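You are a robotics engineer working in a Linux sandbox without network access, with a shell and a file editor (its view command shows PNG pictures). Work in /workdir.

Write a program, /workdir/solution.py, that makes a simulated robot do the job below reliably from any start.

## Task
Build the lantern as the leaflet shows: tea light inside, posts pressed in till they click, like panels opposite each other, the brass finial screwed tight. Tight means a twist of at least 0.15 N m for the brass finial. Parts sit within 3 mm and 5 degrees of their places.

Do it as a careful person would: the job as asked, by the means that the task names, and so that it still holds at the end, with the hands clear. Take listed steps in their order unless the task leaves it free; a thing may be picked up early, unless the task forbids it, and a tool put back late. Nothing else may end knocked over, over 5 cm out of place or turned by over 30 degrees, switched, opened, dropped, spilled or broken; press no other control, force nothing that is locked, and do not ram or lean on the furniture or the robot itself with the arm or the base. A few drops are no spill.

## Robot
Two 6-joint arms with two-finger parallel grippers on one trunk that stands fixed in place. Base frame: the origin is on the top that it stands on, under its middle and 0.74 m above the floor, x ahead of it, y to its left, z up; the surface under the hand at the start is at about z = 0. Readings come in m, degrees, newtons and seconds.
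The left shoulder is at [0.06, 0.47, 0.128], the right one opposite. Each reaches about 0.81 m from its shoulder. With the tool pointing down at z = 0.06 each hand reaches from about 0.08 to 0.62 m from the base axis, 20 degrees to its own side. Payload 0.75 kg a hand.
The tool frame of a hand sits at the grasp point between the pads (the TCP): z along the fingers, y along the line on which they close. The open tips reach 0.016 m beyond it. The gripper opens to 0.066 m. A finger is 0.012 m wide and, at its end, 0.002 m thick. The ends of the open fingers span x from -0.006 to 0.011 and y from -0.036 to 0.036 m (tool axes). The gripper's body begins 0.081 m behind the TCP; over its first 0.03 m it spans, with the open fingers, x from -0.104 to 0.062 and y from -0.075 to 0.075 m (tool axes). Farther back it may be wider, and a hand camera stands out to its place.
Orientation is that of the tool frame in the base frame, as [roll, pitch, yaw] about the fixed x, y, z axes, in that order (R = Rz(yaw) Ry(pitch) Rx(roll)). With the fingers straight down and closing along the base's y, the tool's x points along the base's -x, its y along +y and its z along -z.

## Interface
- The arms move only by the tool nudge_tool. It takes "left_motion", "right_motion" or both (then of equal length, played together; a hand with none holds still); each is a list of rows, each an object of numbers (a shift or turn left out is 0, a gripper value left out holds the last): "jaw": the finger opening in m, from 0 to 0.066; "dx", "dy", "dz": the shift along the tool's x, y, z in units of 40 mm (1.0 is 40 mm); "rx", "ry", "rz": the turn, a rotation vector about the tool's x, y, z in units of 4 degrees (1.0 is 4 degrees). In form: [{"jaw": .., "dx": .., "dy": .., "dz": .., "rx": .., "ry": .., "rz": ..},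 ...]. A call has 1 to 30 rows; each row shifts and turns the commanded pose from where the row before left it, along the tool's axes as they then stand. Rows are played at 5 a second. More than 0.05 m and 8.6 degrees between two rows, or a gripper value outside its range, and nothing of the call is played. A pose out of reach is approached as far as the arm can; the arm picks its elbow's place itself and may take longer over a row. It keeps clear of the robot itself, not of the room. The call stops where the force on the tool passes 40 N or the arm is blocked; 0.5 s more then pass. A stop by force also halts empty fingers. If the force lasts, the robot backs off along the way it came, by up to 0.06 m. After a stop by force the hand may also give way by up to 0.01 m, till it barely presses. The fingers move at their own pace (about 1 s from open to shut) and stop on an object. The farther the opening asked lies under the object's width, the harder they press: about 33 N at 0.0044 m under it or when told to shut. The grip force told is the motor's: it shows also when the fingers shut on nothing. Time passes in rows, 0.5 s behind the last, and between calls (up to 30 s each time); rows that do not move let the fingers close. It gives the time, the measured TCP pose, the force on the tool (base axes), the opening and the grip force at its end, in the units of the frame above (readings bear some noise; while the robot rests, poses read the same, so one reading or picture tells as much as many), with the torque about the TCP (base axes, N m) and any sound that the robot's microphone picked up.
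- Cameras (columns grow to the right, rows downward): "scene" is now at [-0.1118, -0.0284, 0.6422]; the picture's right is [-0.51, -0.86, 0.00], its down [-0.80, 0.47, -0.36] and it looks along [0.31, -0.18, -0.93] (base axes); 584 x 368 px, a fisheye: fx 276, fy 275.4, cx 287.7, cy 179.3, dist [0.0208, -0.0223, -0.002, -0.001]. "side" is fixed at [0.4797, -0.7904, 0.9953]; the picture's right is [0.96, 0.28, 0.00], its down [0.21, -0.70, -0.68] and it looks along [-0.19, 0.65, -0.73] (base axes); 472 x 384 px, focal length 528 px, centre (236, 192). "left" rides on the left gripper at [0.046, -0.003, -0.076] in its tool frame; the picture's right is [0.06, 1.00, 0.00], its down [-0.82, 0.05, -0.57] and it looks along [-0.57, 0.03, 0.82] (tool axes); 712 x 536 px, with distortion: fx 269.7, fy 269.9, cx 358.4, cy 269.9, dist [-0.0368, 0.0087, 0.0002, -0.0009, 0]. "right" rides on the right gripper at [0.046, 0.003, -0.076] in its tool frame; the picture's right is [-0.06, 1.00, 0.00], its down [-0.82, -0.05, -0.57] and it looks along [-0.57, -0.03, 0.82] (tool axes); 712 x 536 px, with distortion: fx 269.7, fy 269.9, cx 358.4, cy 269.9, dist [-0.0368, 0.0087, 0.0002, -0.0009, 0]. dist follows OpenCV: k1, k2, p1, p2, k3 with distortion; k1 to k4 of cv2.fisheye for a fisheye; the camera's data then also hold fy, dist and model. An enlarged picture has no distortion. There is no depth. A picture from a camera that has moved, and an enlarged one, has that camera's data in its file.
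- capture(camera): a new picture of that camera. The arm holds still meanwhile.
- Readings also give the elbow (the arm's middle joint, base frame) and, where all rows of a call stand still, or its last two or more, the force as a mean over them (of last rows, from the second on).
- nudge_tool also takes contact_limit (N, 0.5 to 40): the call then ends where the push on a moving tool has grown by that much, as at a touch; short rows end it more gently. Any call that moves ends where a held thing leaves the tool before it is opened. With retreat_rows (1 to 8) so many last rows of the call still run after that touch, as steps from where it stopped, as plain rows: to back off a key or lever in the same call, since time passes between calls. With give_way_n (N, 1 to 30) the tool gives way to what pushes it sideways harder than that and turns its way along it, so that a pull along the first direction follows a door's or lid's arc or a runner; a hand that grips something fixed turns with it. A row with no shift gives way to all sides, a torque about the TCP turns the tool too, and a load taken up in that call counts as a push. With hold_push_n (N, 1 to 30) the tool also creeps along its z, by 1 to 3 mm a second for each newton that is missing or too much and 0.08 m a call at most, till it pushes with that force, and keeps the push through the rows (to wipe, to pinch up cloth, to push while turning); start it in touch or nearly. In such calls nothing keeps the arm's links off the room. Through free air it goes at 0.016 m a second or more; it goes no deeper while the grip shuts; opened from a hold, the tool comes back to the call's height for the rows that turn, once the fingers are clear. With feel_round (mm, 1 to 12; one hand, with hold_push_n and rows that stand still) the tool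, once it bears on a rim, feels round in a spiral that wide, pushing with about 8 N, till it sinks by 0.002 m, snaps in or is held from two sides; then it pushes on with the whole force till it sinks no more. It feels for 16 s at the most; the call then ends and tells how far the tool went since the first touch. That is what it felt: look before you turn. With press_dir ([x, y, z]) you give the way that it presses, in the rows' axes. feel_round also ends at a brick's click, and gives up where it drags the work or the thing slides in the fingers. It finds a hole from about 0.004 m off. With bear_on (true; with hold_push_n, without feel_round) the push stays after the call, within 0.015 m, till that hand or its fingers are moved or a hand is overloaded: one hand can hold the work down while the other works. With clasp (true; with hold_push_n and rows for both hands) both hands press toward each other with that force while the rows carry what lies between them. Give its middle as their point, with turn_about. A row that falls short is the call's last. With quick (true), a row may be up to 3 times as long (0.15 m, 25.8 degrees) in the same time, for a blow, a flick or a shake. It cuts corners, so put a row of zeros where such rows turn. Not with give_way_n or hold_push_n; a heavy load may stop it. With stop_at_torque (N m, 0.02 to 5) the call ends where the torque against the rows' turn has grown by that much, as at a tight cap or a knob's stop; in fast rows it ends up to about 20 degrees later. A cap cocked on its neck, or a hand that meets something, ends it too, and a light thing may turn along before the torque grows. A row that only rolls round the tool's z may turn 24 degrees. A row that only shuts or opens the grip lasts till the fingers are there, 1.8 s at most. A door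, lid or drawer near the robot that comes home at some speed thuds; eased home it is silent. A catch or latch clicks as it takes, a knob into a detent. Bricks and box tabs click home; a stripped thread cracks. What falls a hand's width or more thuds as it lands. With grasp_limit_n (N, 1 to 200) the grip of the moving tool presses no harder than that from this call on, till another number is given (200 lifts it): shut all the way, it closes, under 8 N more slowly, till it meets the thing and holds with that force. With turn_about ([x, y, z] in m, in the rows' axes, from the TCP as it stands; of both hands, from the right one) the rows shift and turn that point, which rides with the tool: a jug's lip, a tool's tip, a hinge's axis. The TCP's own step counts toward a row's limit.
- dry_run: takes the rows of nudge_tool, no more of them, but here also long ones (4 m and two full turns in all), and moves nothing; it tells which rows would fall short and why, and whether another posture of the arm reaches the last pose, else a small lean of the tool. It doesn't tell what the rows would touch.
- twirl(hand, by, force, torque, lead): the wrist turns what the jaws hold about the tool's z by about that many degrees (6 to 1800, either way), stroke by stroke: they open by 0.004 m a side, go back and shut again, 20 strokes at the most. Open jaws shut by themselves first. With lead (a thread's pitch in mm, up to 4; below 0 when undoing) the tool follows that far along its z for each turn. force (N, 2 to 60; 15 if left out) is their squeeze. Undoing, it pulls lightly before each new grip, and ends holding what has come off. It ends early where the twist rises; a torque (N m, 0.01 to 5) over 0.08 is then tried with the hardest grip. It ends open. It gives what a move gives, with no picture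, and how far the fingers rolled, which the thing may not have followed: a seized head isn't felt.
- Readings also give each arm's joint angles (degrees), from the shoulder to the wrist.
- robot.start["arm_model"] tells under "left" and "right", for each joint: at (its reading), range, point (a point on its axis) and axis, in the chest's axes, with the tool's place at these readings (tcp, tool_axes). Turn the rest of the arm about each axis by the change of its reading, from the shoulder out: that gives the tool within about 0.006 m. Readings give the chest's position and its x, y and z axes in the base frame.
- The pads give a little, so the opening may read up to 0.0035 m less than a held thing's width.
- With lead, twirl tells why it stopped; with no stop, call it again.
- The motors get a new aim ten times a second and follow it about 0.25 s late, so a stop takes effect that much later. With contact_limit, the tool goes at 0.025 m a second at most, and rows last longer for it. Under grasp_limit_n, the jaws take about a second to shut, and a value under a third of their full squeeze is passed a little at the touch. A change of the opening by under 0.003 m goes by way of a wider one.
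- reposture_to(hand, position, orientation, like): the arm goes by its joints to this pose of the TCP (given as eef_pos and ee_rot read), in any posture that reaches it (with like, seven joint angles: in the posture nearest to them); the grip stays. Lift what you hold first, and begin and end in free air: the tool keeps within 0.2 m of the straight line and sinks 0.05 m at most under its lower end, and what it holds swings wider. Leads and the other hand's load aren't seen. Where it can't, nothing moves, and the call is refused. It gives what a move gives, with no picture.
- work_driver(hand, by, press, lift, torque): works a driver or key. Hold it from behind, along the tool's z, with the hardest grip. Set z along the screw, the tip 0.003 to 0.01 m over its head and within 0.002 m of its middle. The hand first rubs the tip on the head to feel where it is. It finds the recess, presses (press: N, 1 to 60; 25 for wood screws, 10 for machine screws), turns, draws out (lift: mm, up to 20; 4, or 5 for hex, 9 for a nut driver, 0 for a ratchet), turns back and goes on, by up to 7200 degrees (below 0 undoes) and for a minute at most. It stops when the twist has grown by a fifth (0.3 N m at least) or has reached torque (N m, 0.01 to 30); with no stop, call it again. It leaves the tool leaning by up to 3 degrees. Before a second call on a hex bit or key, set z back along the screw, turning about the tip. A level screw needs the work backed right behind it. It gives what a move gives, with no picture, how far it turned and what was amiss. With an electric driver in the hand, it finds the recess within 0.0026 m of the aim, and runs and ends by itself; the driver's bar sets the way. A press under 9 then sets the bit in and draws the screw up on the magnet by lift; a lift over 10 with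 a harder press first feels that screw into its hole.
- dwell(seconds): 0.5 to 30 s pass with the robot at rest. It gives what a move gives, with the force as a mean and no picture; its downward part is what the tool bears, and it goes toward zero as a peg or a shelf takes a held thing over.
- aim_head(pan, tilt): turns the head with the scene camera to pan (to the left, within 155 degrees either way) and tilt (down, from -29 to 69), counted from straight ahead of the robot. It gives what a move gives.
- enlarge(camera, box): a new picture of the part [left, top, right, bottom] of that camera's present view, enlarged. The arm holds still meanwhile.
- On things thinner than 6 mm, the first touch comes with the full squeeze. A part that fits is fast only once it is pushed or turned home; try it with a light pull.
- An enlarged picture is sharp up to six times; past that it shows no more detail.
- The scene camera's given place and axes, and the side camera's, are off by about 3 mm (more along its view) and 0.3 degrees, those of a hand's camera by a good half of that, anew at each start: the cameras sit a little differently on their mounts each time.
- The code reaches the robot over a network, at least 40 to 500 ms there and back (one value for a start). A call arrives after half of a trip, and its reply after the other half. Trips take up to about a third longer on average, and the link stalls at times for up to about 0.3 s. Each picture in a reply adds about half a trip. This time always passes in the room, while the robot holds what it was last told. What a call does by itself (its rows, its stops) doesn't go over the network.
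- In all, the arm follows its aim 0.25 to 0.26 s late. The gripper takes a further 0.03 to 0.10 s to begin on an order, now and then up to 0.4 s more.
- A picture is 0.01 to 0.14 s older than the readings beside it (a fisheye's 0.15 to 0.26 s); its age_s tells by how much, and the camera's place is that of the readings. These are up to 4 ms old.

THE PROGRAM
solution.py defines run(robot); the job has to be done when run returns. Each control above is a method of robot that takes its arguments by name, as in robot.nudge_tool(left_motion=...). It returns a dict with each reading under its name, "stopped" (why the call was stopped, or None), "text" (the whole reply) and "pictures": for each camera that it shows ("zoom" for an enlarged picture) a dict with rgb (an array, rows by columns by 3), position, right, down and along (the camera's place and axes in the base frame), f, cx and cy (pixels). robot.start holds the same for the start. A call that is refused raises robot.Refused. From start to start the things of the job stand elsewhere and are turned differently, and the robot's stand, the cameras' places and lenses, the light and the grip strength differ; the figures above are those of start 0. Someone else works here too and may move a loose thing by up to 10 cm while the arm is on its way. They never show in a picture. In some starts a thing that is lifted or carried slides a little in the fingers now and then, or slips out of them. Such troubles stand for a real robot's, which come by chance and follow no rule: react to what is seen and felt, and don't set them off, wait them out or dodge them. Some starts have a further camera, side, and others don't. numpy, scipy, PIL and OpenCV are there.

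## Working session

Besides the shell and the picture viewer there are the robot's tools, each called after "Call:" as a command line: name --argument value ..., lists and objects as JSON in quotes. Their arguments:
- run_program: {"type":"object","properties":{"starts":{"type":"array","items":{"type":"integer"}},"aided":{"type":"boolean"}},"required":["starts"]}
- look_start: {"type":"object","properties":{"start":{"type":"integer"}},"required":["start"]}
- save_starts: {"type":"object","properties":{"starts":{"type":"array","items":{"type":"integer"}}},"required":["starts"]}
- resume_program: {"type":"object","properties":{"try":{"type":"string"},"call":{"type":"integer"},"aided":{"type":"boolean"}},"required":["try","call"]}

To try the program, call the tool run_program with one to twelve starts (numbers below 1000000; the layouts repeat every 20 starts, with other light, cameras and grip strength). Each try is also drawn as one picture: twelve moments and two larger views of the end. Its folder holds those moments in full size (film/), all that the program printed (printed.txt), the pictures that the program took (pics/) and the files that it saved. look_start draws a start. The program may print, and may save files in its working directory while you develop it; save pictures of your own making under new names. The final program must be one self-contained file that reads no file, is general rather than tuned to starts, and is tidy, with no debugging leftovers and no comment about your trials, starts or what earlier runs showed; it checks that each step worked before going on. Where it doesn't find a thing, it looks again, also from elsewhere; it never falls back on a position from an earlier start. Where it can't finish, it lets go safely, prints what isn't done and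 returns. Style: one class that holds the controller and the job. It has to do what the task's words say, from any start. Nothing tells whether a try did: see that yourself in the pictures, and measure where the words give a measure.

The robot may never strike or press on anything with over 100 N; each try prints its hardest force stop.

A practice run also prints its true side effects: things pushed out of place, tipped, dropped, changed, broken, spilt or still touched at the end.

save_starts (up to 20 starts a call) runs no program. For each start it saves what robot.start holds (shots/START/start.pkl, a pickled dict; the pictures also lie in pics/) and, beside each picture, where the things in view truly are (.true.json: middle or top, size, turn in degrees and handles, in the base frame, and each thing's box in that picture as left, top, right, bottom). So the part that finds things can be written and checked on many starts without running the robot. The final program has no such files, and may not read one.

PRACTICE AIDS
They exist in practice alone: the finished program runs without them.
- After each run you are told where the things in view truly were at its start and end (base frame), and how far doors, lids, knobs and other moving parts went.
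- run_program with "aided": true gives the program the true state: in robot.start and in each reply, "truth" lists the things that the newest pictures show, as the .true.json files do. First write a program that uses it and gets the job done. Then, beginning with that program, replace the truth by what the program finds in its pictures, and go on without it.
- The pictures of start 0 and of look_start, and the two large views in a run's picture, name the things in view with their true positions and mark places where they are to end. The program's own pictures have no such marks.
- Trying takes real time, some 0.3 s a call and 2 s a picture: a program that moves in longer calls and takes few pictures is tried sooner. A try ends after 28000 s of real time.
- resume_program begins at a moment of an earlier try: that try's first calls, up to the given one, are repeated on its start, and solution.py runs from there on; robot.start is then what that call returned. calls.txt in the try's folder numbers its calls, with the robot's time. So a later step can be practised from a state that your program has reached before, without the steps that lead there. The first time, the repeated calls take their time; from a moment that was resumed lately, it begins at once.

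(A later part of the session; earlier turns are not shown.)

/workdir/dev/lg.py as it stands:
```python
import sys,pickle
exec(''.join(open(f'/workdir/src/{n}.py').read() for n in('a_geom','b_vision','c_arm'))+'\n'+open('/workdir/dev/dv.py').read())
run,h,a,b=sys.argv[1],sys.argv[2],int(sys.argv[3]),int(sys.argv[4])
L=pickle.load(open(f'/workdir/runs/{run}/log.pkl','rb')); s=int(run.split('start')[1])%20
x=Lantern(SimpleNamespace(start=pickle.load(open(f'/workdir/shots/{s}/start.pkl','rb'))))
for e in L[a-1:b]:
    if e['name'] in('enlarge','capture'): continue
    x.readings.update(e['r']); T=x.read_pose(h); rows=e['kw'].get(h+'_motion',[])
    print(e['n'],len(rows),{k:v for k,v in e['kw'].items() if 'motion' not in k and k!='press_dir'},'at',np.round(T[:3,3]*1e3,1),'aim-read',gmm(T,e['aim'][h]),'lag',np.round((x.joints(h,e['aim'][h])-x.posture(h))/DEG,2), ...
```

```bash
cd /workdir; c() { sed 's/  */ /g; s/\[ /[/g; s/ [0-9]*s\]/]/' | cut -c1-105; }; sed -n '/cycle/,$p' runs/027_start55/notes.txt | grep -vE "near|over -[1-9]" | c
```

```text
[163] cycle 0 [-0.7 0.9 -1.3 -0. 0. 0.1]
[166] HEARD pop
[166] w 32 0.0318 over -0.3 F 0.1 [4.7, -5.7, 1.3]
[167] popped [([267, 54, 83], 0)]
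[170] left [([267, 54, 83], 0)] 3
[175] over pin [0.5 0.8 0.3 -0. -0.3 -0.2]
[176] push 0 [0.6 0.6 0.1 -0. -0.3 -0.2] [1.0, -1.5, 2.9] 3
[179] lifted [([267, 54, 83], 0)] 3
[185] cycle 1 [-0.3 0.6 0.6 -0. -0.2 -0. ]
[187] w 33 0.0332 over -0.2 F 0.1 [0.5, -0.3, -0.3]
[188] w 32 0.0322 over 0.3 F 0.0 [2.9, -7.3, 2.7]
[189] w 31 0.0314 over 1.0 F 0.1 [0.4, -0.6, -0.1]
[190] w 30 0.0301 over 1.6 F 0.1 [1.6, -5.0, 2.0]
[191] w 29 0.0293 over 2.1 F 0.1 [1.8, -3.3, 2.3]
[192] w 28 0.0281 over 3.1 F 0.0 [-2.7, 5.3, -1.5]
[193] w 27 0.0269 over 2.1 F 0.0 [3.9, -7.6, 2.0]
[194] w 26 0.0269 over 2.2 F 0.1 [2.7, -6.3, 1.4]
[195] w 25 0.0254 over 3.4 F 0.0 [-0.6, 2.3, -0.2]
[196] w 24 0.0242 over 3.9 F 0.1 [1.9, -6.0, 1.5]
[197] w 23 0.0225 over 4.9 F 0.0 [1.7, -2.8, 0.3]
[198] w 22 0.0225 over 4.9 F 0.1 [1.6, -3.1, 0.5]
[199] w 21 0.0204 over 6.1 F 0.2 [2.3, -3.6, 0.2]
[200] w 20 0.0204 over 6.2 F 0.0 [1.5, -2.7, 1.3]
[201] w 19 0.0188 over 7.1 F 0.1 [2.4, -4.1, 0.9]
[202] w 18 0.0184 over 7.4 F 0.0 [2.4, -3.2, 0.9]
[203] popped [([263, 54, 83], 4)]
[206] left [([267, 54, 83], 0)] 3
[211] over pin [0.9 1.4 -2.1 0.2 0. -0.2]
[212] push 0 [1. 1.4 -2.4 0.3 0. -0.2] [-1.7, 4.5, 1.8] 3
[213] HEARD snap
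[213] push 3 [0.8 1.6 -2.4 0.4 0.1 -0.2] [-3.3, 7.9, 6.1] 4
[214] push 5 [0.9 1.5 -2.4 0.4 0. -0.2] [-2.0, 6.9, 8.2] 4
[215] push 7 [0.9 1.5 -2.4 0.4 0. -0.2] [-2.8, 5.2, 11.6] 4
[216] push 9 [0.9 1.4 -2.5 0.4 0.1 -0.2] [-2.5, 5.0, 13.7] 4
[219] lifted [([267, 54, 83], 0)] 4
[224] cycle 2 [-0.9 -1.2 1.5 -0.5 0.1 -0. ]
[227] HEARD pop
[227] w 32 0.0324 over -0.2 F 0.0 [2.0, -2.9, 1.3]
[228] popped [([268, 54, 83], 0)]
[231] left [([267, 54, 83], 0)] 3
[236] over pin [0.7 0.6 -1.1 -0. -0.2 -0.1]
[237] push 0 [0.8 0.7 -1.7 0.1 -0.1 -0.1] [-0.3, 2.8, 2.0] 3
[238] HEARD snap
[238] push 3 [0.9 0.7 -2.7 0.1 -0.1 -0.1] [1.5, -2.7, 8.5] 4
[239] push 5 [0.9 0.8 -2.6 0.1 -0.1 -0.1] [1.1, 0.0, 8.5] 4
[240] push 7 [0.8 0.9 -2.7 0.2 -0.1 -0.1] [-2.7, 6.2, 8.7] 4
[241] push 9 [1. 0.8 -2.7 0.3 0. -0.1] [-3.3, 7.7, 10.1] 4
[242] push 12 [0.9 0.9 -2.8 0.3 0. -0.1] [-3.0, 6.2, 13.1] 4
[245] lifted [([267, 54, 83], 0)] 4
[252] cycle 3 [2.8 -6. -8.8 -1.8 -0.9 -0. ]
[264] w 23 0.0233 over -0.4 F 0.0 [1.1, 0.5, 0.6]
[266] w 21 0.0209 over 0.1 F 0.0 [0.6, 1.1, -0.4]
[267] w 20 0.0198 over 0.6 F 0.3 [-0.1, 1.1, -0.1]
[268] w 19 0.0198 over 0.6 F 0.1 [-0.6, 1.3, 0.1]
[269] w 18 0.0174 over 1.1 F 0.0 [2.0, -3.1, 2.4]
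[270] popped [([267, 54, 83], 0)]
[273] left [([267, 54, 83], 0)] 4
[276] HEARD pop
[280] HEARD snap
[280] over pin [0.3 -1.1 -6.5 -0.5 -0.4 0.1]
[281] push 0 [0.5 -1.4 -6.6 -1.2 -0.7 0.1] [0.7, -3.3, 14.4] 4
[284] lifted [([267, 54, 83], 0)] 4
```

```bash
cd /workdir; python3 - <<'EOF'
import glob,re,collections
T=collections.defaultdict(list)
for f in sorted(glob.glob('runs/01[8]*/notes.txt')+glob.glob('runs/02[1-5]*/notes.txt')):
    n=0
    for l in open(f):
        m=re.search(r'TRY ([a-z ]+?)(?: \d)? (0\.\d+) .* (IN|blocked)',l)
        if m:
            n+=1
            if m[3]=='IN' or m[1]=='finial': T[m[1][-5:],m[2]].append(n); n=0
for k,v in T.items(): print(k,v)
import cv2,numpy as np
ims=[cv2.imread(f'runs/025_start48/{n}.png') for n in('fit_260_roof','fit_269_roof','fit_269_base')]
cv2.imwrite('out/v.png',np.vstack([np.hstack(ims[:2]),np.hstack([ims[2],ims[0]*0])]))
EOF
sed -n '/PLAN roof/,/PRESS -1 -1/p' runs/025_start52/notes.txt | grep -v near | sed 's/  */ /g; s/\[ /[/g; s/ [0-9]*s\]/]/' | cut -c1-150; grep -h "fit roof" runs/018*/notes.txt | sed 's/  */ /g; s/\[ /[/g; s/ [0-9]*s\]/]/' | head -20
```

```text
('light', '0.01') [2, 1, 7, 2, 1, 4, 1, 1, 4]
('post', '0.01') [1, 6, 2, 1, 1, 3, 1, 2, 5, 3, 7, 1, 11, 11, 16, 1, 1, 2, 12, 1, 1, 16, 15, 1, 5, 3, 5, 3, 1, 1, 2, 1, 1, 9]
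('panel', '0.114') [1, 1, 1, 1, 1, 1, 1, 1, 1, 1, 1, 1, 1, 1, 1, 1, 1, 1, 1, 1, 1, 1, 1, 1, 1, 1, 2, 1, 1, 1, 1, 1]
('panel', '0.106') [1, 1, 1, 1, 1, 1, 1, 1, 1, 1, 1, 1, 1, 1, 2, 1, 1, 1, 1, 2, 1, 1, 1, 1, 1, 1, 2, 1, 1, 1, 1, 1]
('roof', '0.008') [5, 1, 1, 1, 3, 1]
(' step', '0.035') [1, 1, 1, 1, 1, 1, 1, 1, 1]
(' step', '0.023') [1, 1, 1, 1, 4, 1, 1, 1, 1, 1, 1, 1, 1, 1, 1, 1, 1, 1]
(' step', '0.011') [1, 1, 2, 2, 4, 1, 1, 1, 1]
('inial', '0.011') [1, 1, 1, 1, 1, 1, 1, 1]
[199] PLAN roof left [120.6 221.9 38. 180. 15. -177. ] 0.1
[202] fit roof [122.4 223.1 8.9 -0.2 -0.1 -87. ] d [0.4 1.1 -0.6 -0.1 0.2 0. ] 0.31 298
[205] gripped [0. 0.6 -0.9 -0.1 -0.1 0.5] 0.0555
[209] fit roof [-1. 1.9 156.6 -0.1 0.6 179.2] d [0.3 0.9 -0.2 -0. 0. -0.4] 0.33 516
[209] fit base [-1.9 0.4 9.1 -0. -0.1 0.1] d [-1.8 -0.2 0. 0. 0. 0.1] 0.28 500
[211] TRY roof 0.008 [0.2 0.3 9.6 -0.1 -0.1 -0.3] [0.4 0.6 3.6 0.2 -0. -0.3] [2.1, -2.1, 3.3] IN
[212] down [-0. 0.6 -0.5 0.1 -0.1 -0.2] [0.7, -1.7, 3.1]
[213] pressed 4 [-0.5 0.9 -1. 0.2 -0. -0.2] [-2.8, 5.0, 1.0]
[216] checkpoint 3
[217] posts 0 [([263, 103, 83], 0), ([167, 103, 83], 0), ([167, 7, 83], 0), ([263, 7, 83], 0)]
[217] PRESS 1 -1 10 left [40.5 -42.3 165.3 180. 0. 120. ] 0.5 0
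[222] HEARD snap
[222] pressed [1. -1.1 -3.1 0.2 -0.4 0.2] [-3.0, 10.3, 8.7] 1
[223] HEARD pop
[223] PRESS -1 -1 10 left [-43.5 -42.5 165.2 180. 0. 120. ] 0.5 0
[233] fit roof [132.3 241. 8.9 -0.2 -0. -84.6] d [0.3 1. -0.6 -0.1 0.2 0.4] 0.33 303
[240] fit roof [-0.9 0.3 155.6 -0.3 0.7 178.7] d [0.3 0.9 -0.3 0.2 -0. -0.1] 0.37 465
[251] fit roof [-3.8 1.3 146.4 -0.9 -0.2 179.5] d [0.1 -0.1 0.3 0.3 0.2 0. ] 0.37 462
[271] fit roof [-0.6 0.7 136.6 0. -0.1 -0.2] d [1.3 0.7 -0.5 -0. 0. -0. ] 0.41 439
[295] fit roof [-0.1 0.7 136.7 0. -0.1 -0.2] d [0.5 0. 0.1 -0. 0. -0.1] 0.47 353
[314] fit roof [-0.7 0.5 136.6 0. -0. -0.3] d [-0.6 -0.2 -0.1 -0. 0. -0.1] 0.38 530
[213] fit roof [122.4 223.1 8.9 -0.1 -0.2 -87. ] d [0.4 1.1 -0.6 -0.2 0.1 0. ] 0.36 297
[221] fit roof [1.3 1.1 155.5 -0.5 0.6 179.3] d [0.1 0.6 0.1 0.1 -0. -0.3] 0.35 486
[241] fit roof [-0.6 1.4 136.9 -0. -0.1 0.1] d [0.7 0.8 -0.3 -0. -0. 0.2] 0.32 489
[263] fit roof [-0.6 -0.1 136.8 -0. -0. 0.1] d [0. -1.5 -0.1 -0. 0. 0. ] 0.43 534
[286] fit roof [-0.6 1.1 136.7 -0. -0. -0.2] d [0. 1.3 -0.1 0. 0. -0.3] 0.34 455
[285] fit roof [111.6 167.9 9. 0.3 0.1 8. ] d [0.6 0.9 -0.5 0.2 0.2 -0. ] 0.34 293
[295] fit roof [1.3 4.2 158.4 0.3 -0.6 0.1] d [-0.2 -0.2 0.1 -0. 0.2 0.1] 0.35 490
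[316] fit roof [-1.9 -0.6 136.6 0.1 -0. -0.4] d [-0.4 -0.7 -0.4 0. 0. 0.1] 0.35 531
[337] fit roof [-1.5 0.3 137. 0.1 0. -0.6] d [0.3 1. 0.3 0. 0. -0.2] 0.31 457
[358] fit roof [-0.7 0.9 136.5 0.1 0. -0.4] d [0.8 0.5 -0.4 -0. 0. 0.2] 0.34 547
[384] fit roof [-0.7 -0.3 136.3 0. 0.1 -0.4] d [0. -1.2 -0.3 -0. 0. 0. ] 0.36 582
```

View /workdir/out/v.png

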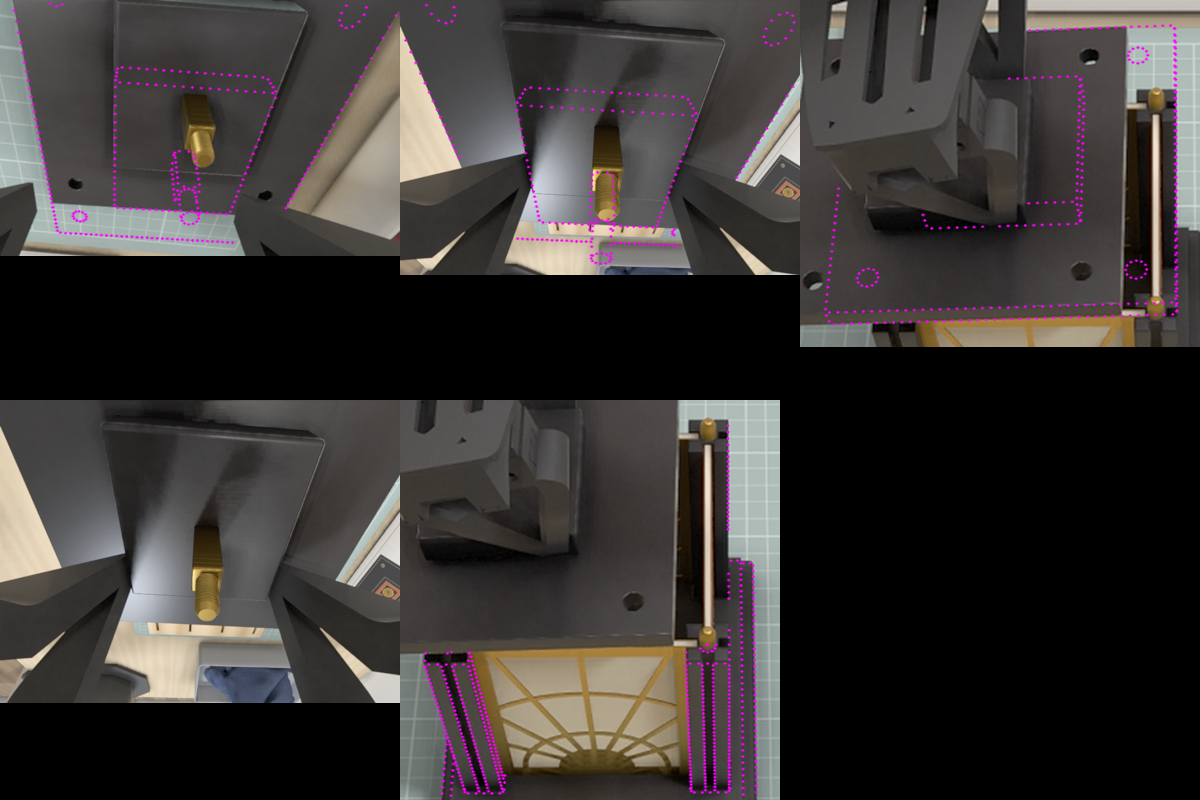

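```bash
cd /workdir; c() { sed 's/  */ /g; s/\[ /[/g; s/ [0-9]*s\]/]/' | cut -c1-150; }; python3 dev/lg.py 025_start52 left 220 241 t | c; sed -n '/\[284/,/PLAN black/p' runs/025_start52/notes.txt | grep -E "HEARD|PLAN|posts|fit roof|TRY" | c | head -20
```

```text
220 6 {} at [256.9 11.6 164.5] aim-read [-3.6 0.2 4.8 -0.5 -0.2 -0. ] lag [-0.35 -0.86 0.5 -0.04 -0.19 -0.31] F [6.2, -11.6, 4.1] 
221 5 {} at [256.3 11.2 160.1] aim-read [-4.2 0.8 3.1 -0.5 0.1 -0.5] lag [-0.3 -0.93 0.95 -0.29 -0.44 0.17] F [5.1, -10.1, 5.5] 
222 2 {} at [256.3 11.1 160.1] aim-read [-2.9 0.3 -14.4 1.6 0.9 0.1] lag [-0.18 1.27 0.63 -0.26 -0.11 -0.24] F [-3.0, 10.3, 8.7] heard: snap
223 5 {} at [254.8 12.1 175.3] aim-read [1.5 0.6 11.8 -1.5 -0.3 0.3] lag [0.32 -1.14 -0.35 -0.33 0. -0.02] F [-2.2, 4.1, -6.3] heard: pop
224 1 {} at [254.7 12.2 175.9] aim-read [1.6 0.5 11.2 -1.4 -0.3 0.3] lag [0.29 -1.01 -0.45 -0.25 0.08 -0.04] F [-2.4, 3.4, -4.6] 
225 8 {} at [169.6 9.9 183.4] aim-read [-0.7 -0.3 -1.3 -0. 0.3 0.3] lag [0.05 0.08 0.12 -0.34 -0.13 -0.24] F [-0.6, 3.2, 1.2] 
226 6 {} at [172.4 12.9 162.8] aim-read [-2.1 0.8 -2.8 0.3 0.4 0. ] lag [-0.07 0.1 0.39 -0.35 -0.04 -0.08] F [1.6, -1.9, 3.6] 
227 4 {} at [172.6 12.9 160.1] aim-read [-3.7 0.1 -4.9 0.2 0.8 -0.5] lag [-0.12 0.19 0.65 -0.74 -0.41 0.46] F [0.4, -0.4, 8.2] heard: snap
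228 2 {} at [172.5 13.2 160.1] aim-read [1. 2.6 -8.2 1.1 0.6 0.5] lag [0.31 0.58 0.66 -0.28 0. -0.17] F [-2.1, 8.4, 3.9] 
229 5 {} at [170.7 14.3 174.3] aim-read [-1.4 -2.1 10.6 -1.5 -0.1 -0.3] lag [-0.1 -0.78 -0.81 -0.3 0.12 0.16] F [0.4, 1.4, -5.2] heard: pop
230 1 {} at [170.7 14.1 174.8] aim-read [-1.4 -1.9 10.1 -1.4 -0. -0.2] lag [-0.09 -0.74 -0.77 -0.33 0.14 0.08] F [0.6, 0.4, -4.4] 
231 13 {} at [258.7 96.2 181. ] aim-read [-0.4 1.1 -3.1 0.6 0.2 -0. ] lag [-0.03 0.24 0.25 0.11 0.1 -0.02] F [0.6, -2.1, 4.7] 
232 6 {} at [253.4 95. 164.2] aim-read [-2. -0.1 -3.2 0.4 0.2 0.2] lag [-0.25 0.23 0.29 0.01 -0.09 -0.46] F [1.6, -1.9, 4.8] 
233 5 {} at [254.8 95.3 160.3] aim-read [1.8 2.3 -4.8 0.5 0.2 0.5] lag [0.34 0.3 0.5 0.04 -0.24 -0.17] F [-1.2, 0.2, 5.8] heard: snap
234 2 {} at [254.9 95.2 160.3] aim-read [-0. 2.3 -7.6 1.2 0.7 0.6] lag [0.19 0.76 0.39 -0.1 0.2 -0.37] F [1.5, -3.0, 10.7] 
235 4 {} at [255.4 96.7 175.4] aim-read [1.7 -0.2 9.2 -1.2 -0.6 -0.1] lag [0.2 -0.9 -0.5 -0.02 0.05 0.31] F [-0.5, 1.9, -6.5] 
236 1 {} at [255.4 97. 176. ] aim-read [1.7 -0.5 8.6 -1.1 -0.6 -0.1] lag [0.18 -0.77 -0.57 -0.02 0.09 0.29] F [-1.6, 1.4, -4.8] 
237 7 {} at [170.9 94.8 178. ] aim-read [-3.1 0.9 4.7 -0.5 0. 0.1] lag [-0.33 -0.75 0.08 -0.14 0.21 -0.39] F [4.8, -11.1, 2.4] 
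238 6 {} at [171.4 95.7 165.6] aim-read [-3.2 -0.1 -3.1 0.6 0.3 -0. ] lag [-0.39 0.38 0.1 -0.12 0.18 -0.34] F [1.4, -2.2, 4.4] 
239 5 {} at [170.9 95.8 161. ] aim-read [-3.2 -0.3 -4.8 0.7 0.5 -0.2] lag [-0.3 0.56 0.19 -0.31 0.02 -0.03] F [-1.1, 6.6, 5.1] heard: snap
240 2 {} at [171. 95.9 161. ] aim-read [-3.6 2.1 -6. 1.3 0.5 -0.1] lag [-0.35 0.54 0.45 -0.16 0.36 -0.2 ] F [0.0, 0.5, 7.2] 
241 4 {} at [170.1 97.7 175.4] aim-read [0.4 -2.7 9.5 -1.2 0.1 0.1] lag [0.18 -0.49 -1.18 -0.48 0.52 0.17] F [-1.2, 0.0, -5.9] 
[284] HEARD pop
[288] HEARD snap
[291] posts 1 [([263, 103, 83], 0), ([167, 103, 83], 0), ([167, 7, 83], 0), ([263, 7, 83], 0)]
[291] PLAN copper step right [-107.5 -228.8 28.5 -167.7 29. -138.4] 1.1
[302] fit roof [-1.4 1.3 137.1 -0. -0. -0. ] d [0.7 0.8 -0. 0. 0. -0.1] 0.31 484
[306] TRY copper step 0.035 [0.5 -0. 36.6 -0.1 0.1 -0.3] [-1.6 -0.2 29.8 0. 0. 0.2] [5.8, 20.2, 6.7] IN
[308] TRY copper step 0.023 [0.1 0. 24.1 0. -0.2 0. ] [0.3 0.3 21. 0.1 -0.2 -0. ] [5.7, 17.3, 5.1] IN
[309] HEARD pop
[313] PLAN black step left [-72.3 290.5 27.9 180. -30. 152. ] 1.8
```

```bash
cd /workdir; ls; ls src dev runs; wc src/*.py; cat src/a_geom.py
```

```text
__pycache__
dev
out
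pics
runs
shots
solution.py
src
start0
dev:
build.sh
devtail.py
dv.py
e1.py
e10.py
e11.py
e12.py
e13.py
e14.py
e15.py
e16.py
e2.py
e3.py
e4.py
e5.py
e6.py
e7.py
e8.py
e9.py
geo.py
k1.py
k10.py
k11.py
k12.py
k13.py
k14.py
k15.py
k16.py
k17.py
k18.py
k19.py
k2.py
k20.py
k3.py
k4.py
k5.py
k6.py
k7.py
k8.py
k9.py
kin.py
lay.py
lg.py
loc.py
m1.py
m2.py
m3.py
m4.py
m5.py
m6.py
m7.py
meas.py
mock.py
n.sh
ov.py
p1.py
p1s.sh
t1.py
t2.py
t3.py
t4.py
truth.py
xi.py
xlib.py
xs.py

runs:
002_start1
003_start1
004_start1
005_start1
006_start16
006_start7
006_start9
007_start10
007_start16
007_start7
007_start9
008_start1
009_start1
010_start1
011_start1
011_start7
012_start1
012_start12
012_start3
013_start1
013_start12
013_start3
014_start2
015_start1
015_start2
015_start3
015_start7
016_start2
017_start2
018_start1
018_start12
018_start3
019_start1
020_start1
021_start18
021_start5
022_start17
022_start2
023_start17
023_start2
024_start28
024_start32
024_start35
025_start48
025_start52
025_start55
026_start1
027_start1
027_start55

src:
a_geom.py
b_vision.py
c_arm.py
d_plan.py
f_job.py
  261  1647 12265 src/a_geom.py
  260  1746 13591 src/b_vision.py
  394  2390 21053 src/c_arm.py
  125   981  7775 src/d_plan.py
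  152   868  8296 src/f_job.py
 1192  7632 62980 total
"""Builds the art deco lantern of the leaflet with two arms.

All places are kept in the board's frame: its origin lies on the table under the middle of the
lantern, its axes run along the grid that is printed on the mat.  That grid tells where each camera
truly is, and so also how the arms' readings err.  Parts are found by fitting the edges of their
known shapes to the pictures.  Lengths are in metres and angles in degrees, unless said otherwise.
"""
from types import SimpleNamespace

import cv2
import numpy as np
from scipy.spatial.transform import Rotation

MM = 0.001
DEG = np.pi / 180
UP = np.array([0.0, 0.0, 1.0])
HANDS = ("left", "right")
CORNERS = ((1, -1), (-1, -1), (1, 1), (-1, 1))


# ---------------------------------------------------------------------------- poses

def pose(at=(0, 0, 0), turn=(0, 0, 0)):
    """The pose with this origin, turned by this rotation vector."""
    result = np.eye(4)
    result[:3, :3] = cv2.Rodrigues(np.array(turn, float) * DEG)[0]
    result[:3, 3] = at
    return result


def inverse(frame):
    result = np.eye(4)
    result[:3, :3] = frame[:3, :3].T
    result[:3, 3] = -frame[:3, 3] @ frame[:3, :3]
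    return result


def carry(frame, points):
    """Points given in a frame, in the axes in which the frame is given."""
    return np.asarray(points) @ frame[:3, :3].T + frame[:3, 3]


def gap(start, end):
    """Shift and turn (radians) from one pose to another, along the outer axes."""
    turn = Rotation.from_matrix(end[:3, :3] @ start[:3, :3].T).as_rotvec()
    return np.r_[end[:3, 3] - start[:3, 3], turn]


def moved(frame, step):
    """The pose after a step as gap() gives it."""
    result = pose(turn=np.asarray(step[3:]) / DEG) @ frame
    result[:3, 3] = frame[:3, 3] + step[:3]
    return result


def raised(frame, height):
    return pose(UP * height) @ frame


def turned(frame, turns):
    """The frame turned about its own z in so many even steps."""
    return [frame @ pose(turn=(0, 0, yaw)) for yaw in np.arange(turns) * 360 / turns]


def yaw_of(frame):
    return np.arctan2(frame[1, 0] - frame[0, 1], frame[0, 0] + frame[1, 1]) / DEG


def lean_of(frame):
    return np.arccos(np.clip(frame[2, 2], -1, 1)) / DEG


def unit(vectors):
    return vectors / (np.linalg.norm(vectors, axis=-1, keepdims=True) + 1e-12)


# ---------------------------------------------------------------------------- shapes, drawn in mm

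def ring(z, width, sides=4, at=(0, 0), depth=None):
    angles = (np.arange(sides) + 0.5) * 2 * np.pi / sides
    radius = 0.5 / np.cos(np.pi / sides)
    return np.c_[at[0] + width * radius * np.cos(angles),
                 at[1] + (depth or width) * radius * np.sin(angles), np.full(sides, z)] * MM


def loft(low, high):
    """The convex solid between two rings.  Its edges hold both ends and both faces' normals."""
    def ahead(points):
        return np.roll(points, -1, 0)
    sides = unit(np.cross(ahead(low) - low, high - low))
    top = np.tile(unit(np.cross(high[1] - high[0], high[2] - high[1])), (len(low), 1))
    normals = np.r_[sides, top[:1], -top[:1]]
    corners = np.r_[low, high]
    edges = np.r_[np.stack([low, ahead(low), sides, -top], 1), np.stack([high, ahead(high), sides, top], 1),
                  np.stack([low, high, sides, np.roll(sides, 1, 0)], 1)]
    return SimpleNamespace(corners=corners, edges=edges,
                           planes=np.c_[normals, -(corners @ normals.T).max(0)])


def prism(low, high, width, sides=4, at=(0, 0), top=None):
    return loft(ring(low, width, sides, at), ring(high, top or width, sides, at))


def block(xs, ys, zs):
    return loft(*[ring(z, xs[1] - xs[0], 4, (np.mean(xs), np.mean(ys)), ys[1] - ys[0]) for z in zs])


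def marks(points, normal=UP, closed=True):
    """Lines that show on a face, such as the rim of a hole."""
    normals = np.tile(normal, (len(points), 1))
    return np.stack([points, np.roll(points, -1, 0), normals, normals], 1)[:None if closed else -1]


def along_edges(edges, spacing):
    """Evenly spread points on edges, and the edge of each."""
    counts = np.maximum(np.linalg.norm(edges[:, 1] - edges[:, 0], axis=1) / spacing, 1).astype(int)
    shares = np.concatenate([(np.arange(count) + 0.5) / count for count in counts])
    edges = np.repeat(edges, counts, 0)
    return edges[:, 0] + shares[:, None] * (edges[:, 1] - edges[:, 0]), edges


def shape(solids, lines=(), spacing=2, dark=False, **facts):
    """A thing made of convex solids: points on its edges for the cameras, and a skin for clearances."""
    outline = np.concatenate([solid.edges for solid in solids])
    points, edges = along_edges(np.concatenate([outline, *lines]), spacing * MM)
    corners = np.concatenate([solid.corners for solid in solids])
    skin = np.r_[corners, along_edges(outline, 0.011)[0]]
    skin = skin[np.unique(np.round(skin / 0.004), axis=0, return_index=True)[1]]
    return SimpleNamespace(solids=solids, points=points, tangents=unit(edges[:, 1] - edges[:, 0]),
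                           faces=edges[:, 2:], corners=corners, skin=skin, dark=np.full(len(points), dark), **facts)


def joined(form, other, seat):
    """A shape with another one fixed to it."""
    added = dict(points=carry(seat, other.points), corners=carry(seat, other.corners), skin=carry(seat, other.skin),
                 tangents=other.tangents @ seat[:3, :3].T, faces=other.faces @ seat[:3, :3].T, dark=other.dark)
    return SimpleNamespace(**{**vars(form), "solids": form.solids + placed(other.solids, seat),
                              **{key: np.concatenate([getattr(form, key), more]) for key, more in added.items()}})


def placed(solids, frame):
    back = inverse(frame)
    return [SimpleNamespace(corners=carry(frame, solid.corners), planes=solid.planes @ back) for solid in solids]


def distances(points, solids):
    """How far each point lies outside each solid (below zero inside it)."""
    planes = np.concatenate([solid.planes for solid in solids])
    starts = np.cumsum([0] + [len(solid.planes) for solid in solids[:-1]])
    return np.maximum.reduceat(points @ planes[:, :3].T + planes[:, 3], starts, 1)


def in_sight(points, eye, solids):
    """Which points no solid hides from the eye."""
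    if not solids or not len(points):
        return np.ones(len(points), bool)
    planes = np.concatenate([solid.planes for solid in solids])
    starts = np.cumsum([0] + [len(solid.planes) for solid in solids[:-1]])
    here = points @ planes[:, :3].T + planes[:, 3] + 0.15 * MM
    slope = planes[:, :3] @ eye + planes[:, 3] - here
    cross = -here / np.where(abs(slope) < 1e-9, 1e-9, slope)
    enter = np.maximum.reduceat(np.where(slope < 0, np.maximum(cross, 0), 0), starts, 1)
    leave = np.minimum.reduceat(np.where(slope < 0, 1, np.minimum(cross, 1)), starts, 1)
    return (enter >= leave).all(1)


def groove_lines():
    lines = []
    for yaw in (0, 90, 180, 270):
        side = pose(turn=(0, 0, yaw))
        lines += [marks(carry(side, np.array([[8, y, 10], [8, y, 116]]) * MM), side[:3, 0], False) for y in (-2, 2)]
    return lines


def finger(opening, side):
    """The two solids of one finger in the tool's frame."""
    inner = opening / MM / 2
    rings = [ring(z, width, 4, (x, side * (inner + near + thick / 2)), thick) for z, width, x, near, thick in
             ((-80, 60, 0, 6, 24), (-35, 41, 0, 3, 22), (16, 12, 2, 0, 3))]
    return [loft(rings[0], rings[1]), loft(rings[1], rings[2])]


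# ---------------------------------------------------------------------------- the kit and the robot

MAT = 9 * MM
PITCH = np.array([0.00998, 0.01])
GRID_START = np.array([0.0001, 0.005])
SOCKET = 48
SOCKETS = [(x * SOCKET, y * SOCKET) for x, y in CORNERS]

LOW_TILTS = (15, 30, 0, 42, -15, -30, 7, 22, 36, -7, -22)

# width: between the fingers; turns: how many ways round it looks the same; grips: the fingers' tilt and the height of
# their tips on it (mm), best first; lift: how far it is raised from where it stands; rims: how high above its seat it
# may catch on something on the way down; force: what presses it home (N)
PANEL = shape([block((-43.5, 43.5), (-1.5, 1.5), (0, 104))], spacing=3, width=0.003, turns=2,
              grips=[(10, 58), (20, 70), (0, 48), (30, 78), (-10, 58), (40, 84), (-20, 70), (50, 86), (-30, 78), (-42, 84)],
              lift=0.032, rims=[0.114, 0.106], force=5)
SHAPES = {
    "base": shape([prism(0, 11.7, 135.6), prism(11.7, 22.2, 124)],
                  [marks(ring(22.2, 40.2, 24))] + [marks(ring(22.2, 16.8, 4, at)) for at in SOCKETS], 3, True, turns=4),
    "tea light": shape([prism(0, 23.8, 37.7, 24), prism(23.8, 40, 9, 8, top=3)], [marks(ring(23.8, 30, 24))],
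                       width=0.038, turns=24, grips=[(tilt, 15) for tilt in LOW_TILTS], lift=0.02, rims=[0.010], force=4),
    "post": shape([prism(0, 116, 16), prism(116, 121, 6.2, 12), prism(121, 124, 6.2, 12, top=2.5)], groove_lines(), 3, True,
                  width=0.016, turns=4, grips=[(tilt, height) for height in (48, 66) for tilt in (30, 20, 40, 8, -15, -30)],
                  lift=0.032, rims=[0.010], force=15),
    "tree panel": PANEL,
    "sunburst panel": PANEL,
    "roof": shape([prism(0, 8.1, 124), prism(8.1, 22, 55.6), prism(22, 45, 7.7), prism(45, 57, 5.8, 12)],
                  [marks(ring(8.1, 7.5, 12, at)) for at in SOCKETS], 3, True,
                  width=0.056, turns=4, grips=[(tilt, 11) for tilt in LOW_TILTS], lift=0.02, rims=[0.008], force=6),
    "copper step": shape([prism(0, 12, 41.7)], [marks(ring(12, 9))], width=0.042, turns=4,
                         grips=[(tilt, 3) for tilt in LOW_TILTS], lift=0.02, rims=[0.035, 0.023], force=4),
    "black step": shape([prism(0, 12, 27.8)], [marks(ring(12, 9))], 1.5, True, width=0.028, turns=4,
                        grips=[(tilt, 3) for tilt in LOW_TILTS], lift=0.02, rims=[0.023, 0.011], force=4),
    "finial": shape([prism(0, 14.5, 23, 12), prism(14.5, 21.5, 15, 12), prism(21.5, 27.5, 8.8, 12),
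                     prism(27.5, 36, 8.8, 12, top=1.5)], width=0.023, turns=24,
                    grips=[(tilt, 3) for tilt in sorted(LOW_TILTS, key=abs)], lift=0.02, rims=[0.011], force=4),
}

# The leaflet's steps, each with the seat of its part in the frame of the base
STEPS = [(kind, pose(np.array(at) * MM, (0, 0, yaw))) for kind, at, yaw in (
    ("tea light", (0, 0, 12), 0), *[("post", (x, y, 12), 0) for x, y in SOCKETS],
    ("tree panel", (0, SOCKET, 22), 0), ("tree panel", (0, -SOCKET, 22), 0),
    ("sunburst panel", (SOCKET, 0, 22), 90), ("sunburst panel", (-SOCKET, 0, 22), 90),
    ("roof", (0, 0, 128), 0), ("copper step", (0, 0, 150), 0), ("black step", (0, 0, 162), 0), ("finial", (0, 0, 174), 0))]

BOARD = block((-100, 200), (-295, 295), (0, 9))
BOARD_SIDES = block((-100, 200), (-295, 295), (-900, 900))
HOLDER = block((-72, 27), (149, 246), (9, 29))
RACK = block((-72, 114), (-259, -151), (9, 29))
TABLE = block((-900, 900), (-900, 900), (-50, 0))
LEAFLET = loft(ring(0, 215, 4, (318, 8), 450), ring(270, 110, 4, (370, 8), 450))
TRAYS = [block((3, 265), sorted((side * 317, side * 520)), (0, 55)) for side in (1, -1)]
SHIRTS = [loft(ring(55, 220, 4, (135, y), 170), ring(125, 110, 4, (135, y), 80)) for y in (420, -420)]
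SURROUNDINGS = [LEAFLET] + TRAYS + SHIRTS

PAD = np.array([0.001, 0.0, 0.009])
LENS = block((40, 61), (-9, 9), (-90, -70))
PALM = [block((-32, 31), (-76, 76), (-104, -80)), block((-33, 28), (-26, 26), (-215, -104)),
        block((-104, -33), (-28, 28), (-136, -92))]
FINGER_SKIN = np.minimum(shape(finger(0, 1)).skin, [1, 1, 0.014])
PALM_SKIN = shape(PALM + [LENS]).skin
MAST = [prism(0, 30, 124, 8), prism(30, 600, 70, 8)]
PEDESTAL = prism(0, 170, 190, 8)

LYING = 45


def floor_at(points):
    """The height of the mat or the table under points."""
    return MAT * (distances(np.reshape(points, (-1, 3)), [BOARD_SIDES]).reshape(np.shape(points)[:-1]) < 0)


def resting(form, spot, yaw, lean):
    """The pose of a shape that leans toward a bearing, with its middle over a spot and its lowest point on the floor."""
    frame = pose(turn=(0, 0, yaw)) @ pose(turn=(0, lean, 0))
    corners = carry(frame, form.corners)
    frame[:3, 3] = spot - carry(frame, UP * 0.4 * form.corners[:, 2].max())
    frame[2, 3] = -(corners[:, 2] - floor_at(corners + frame[:3, 3])).min()
    return frame
```

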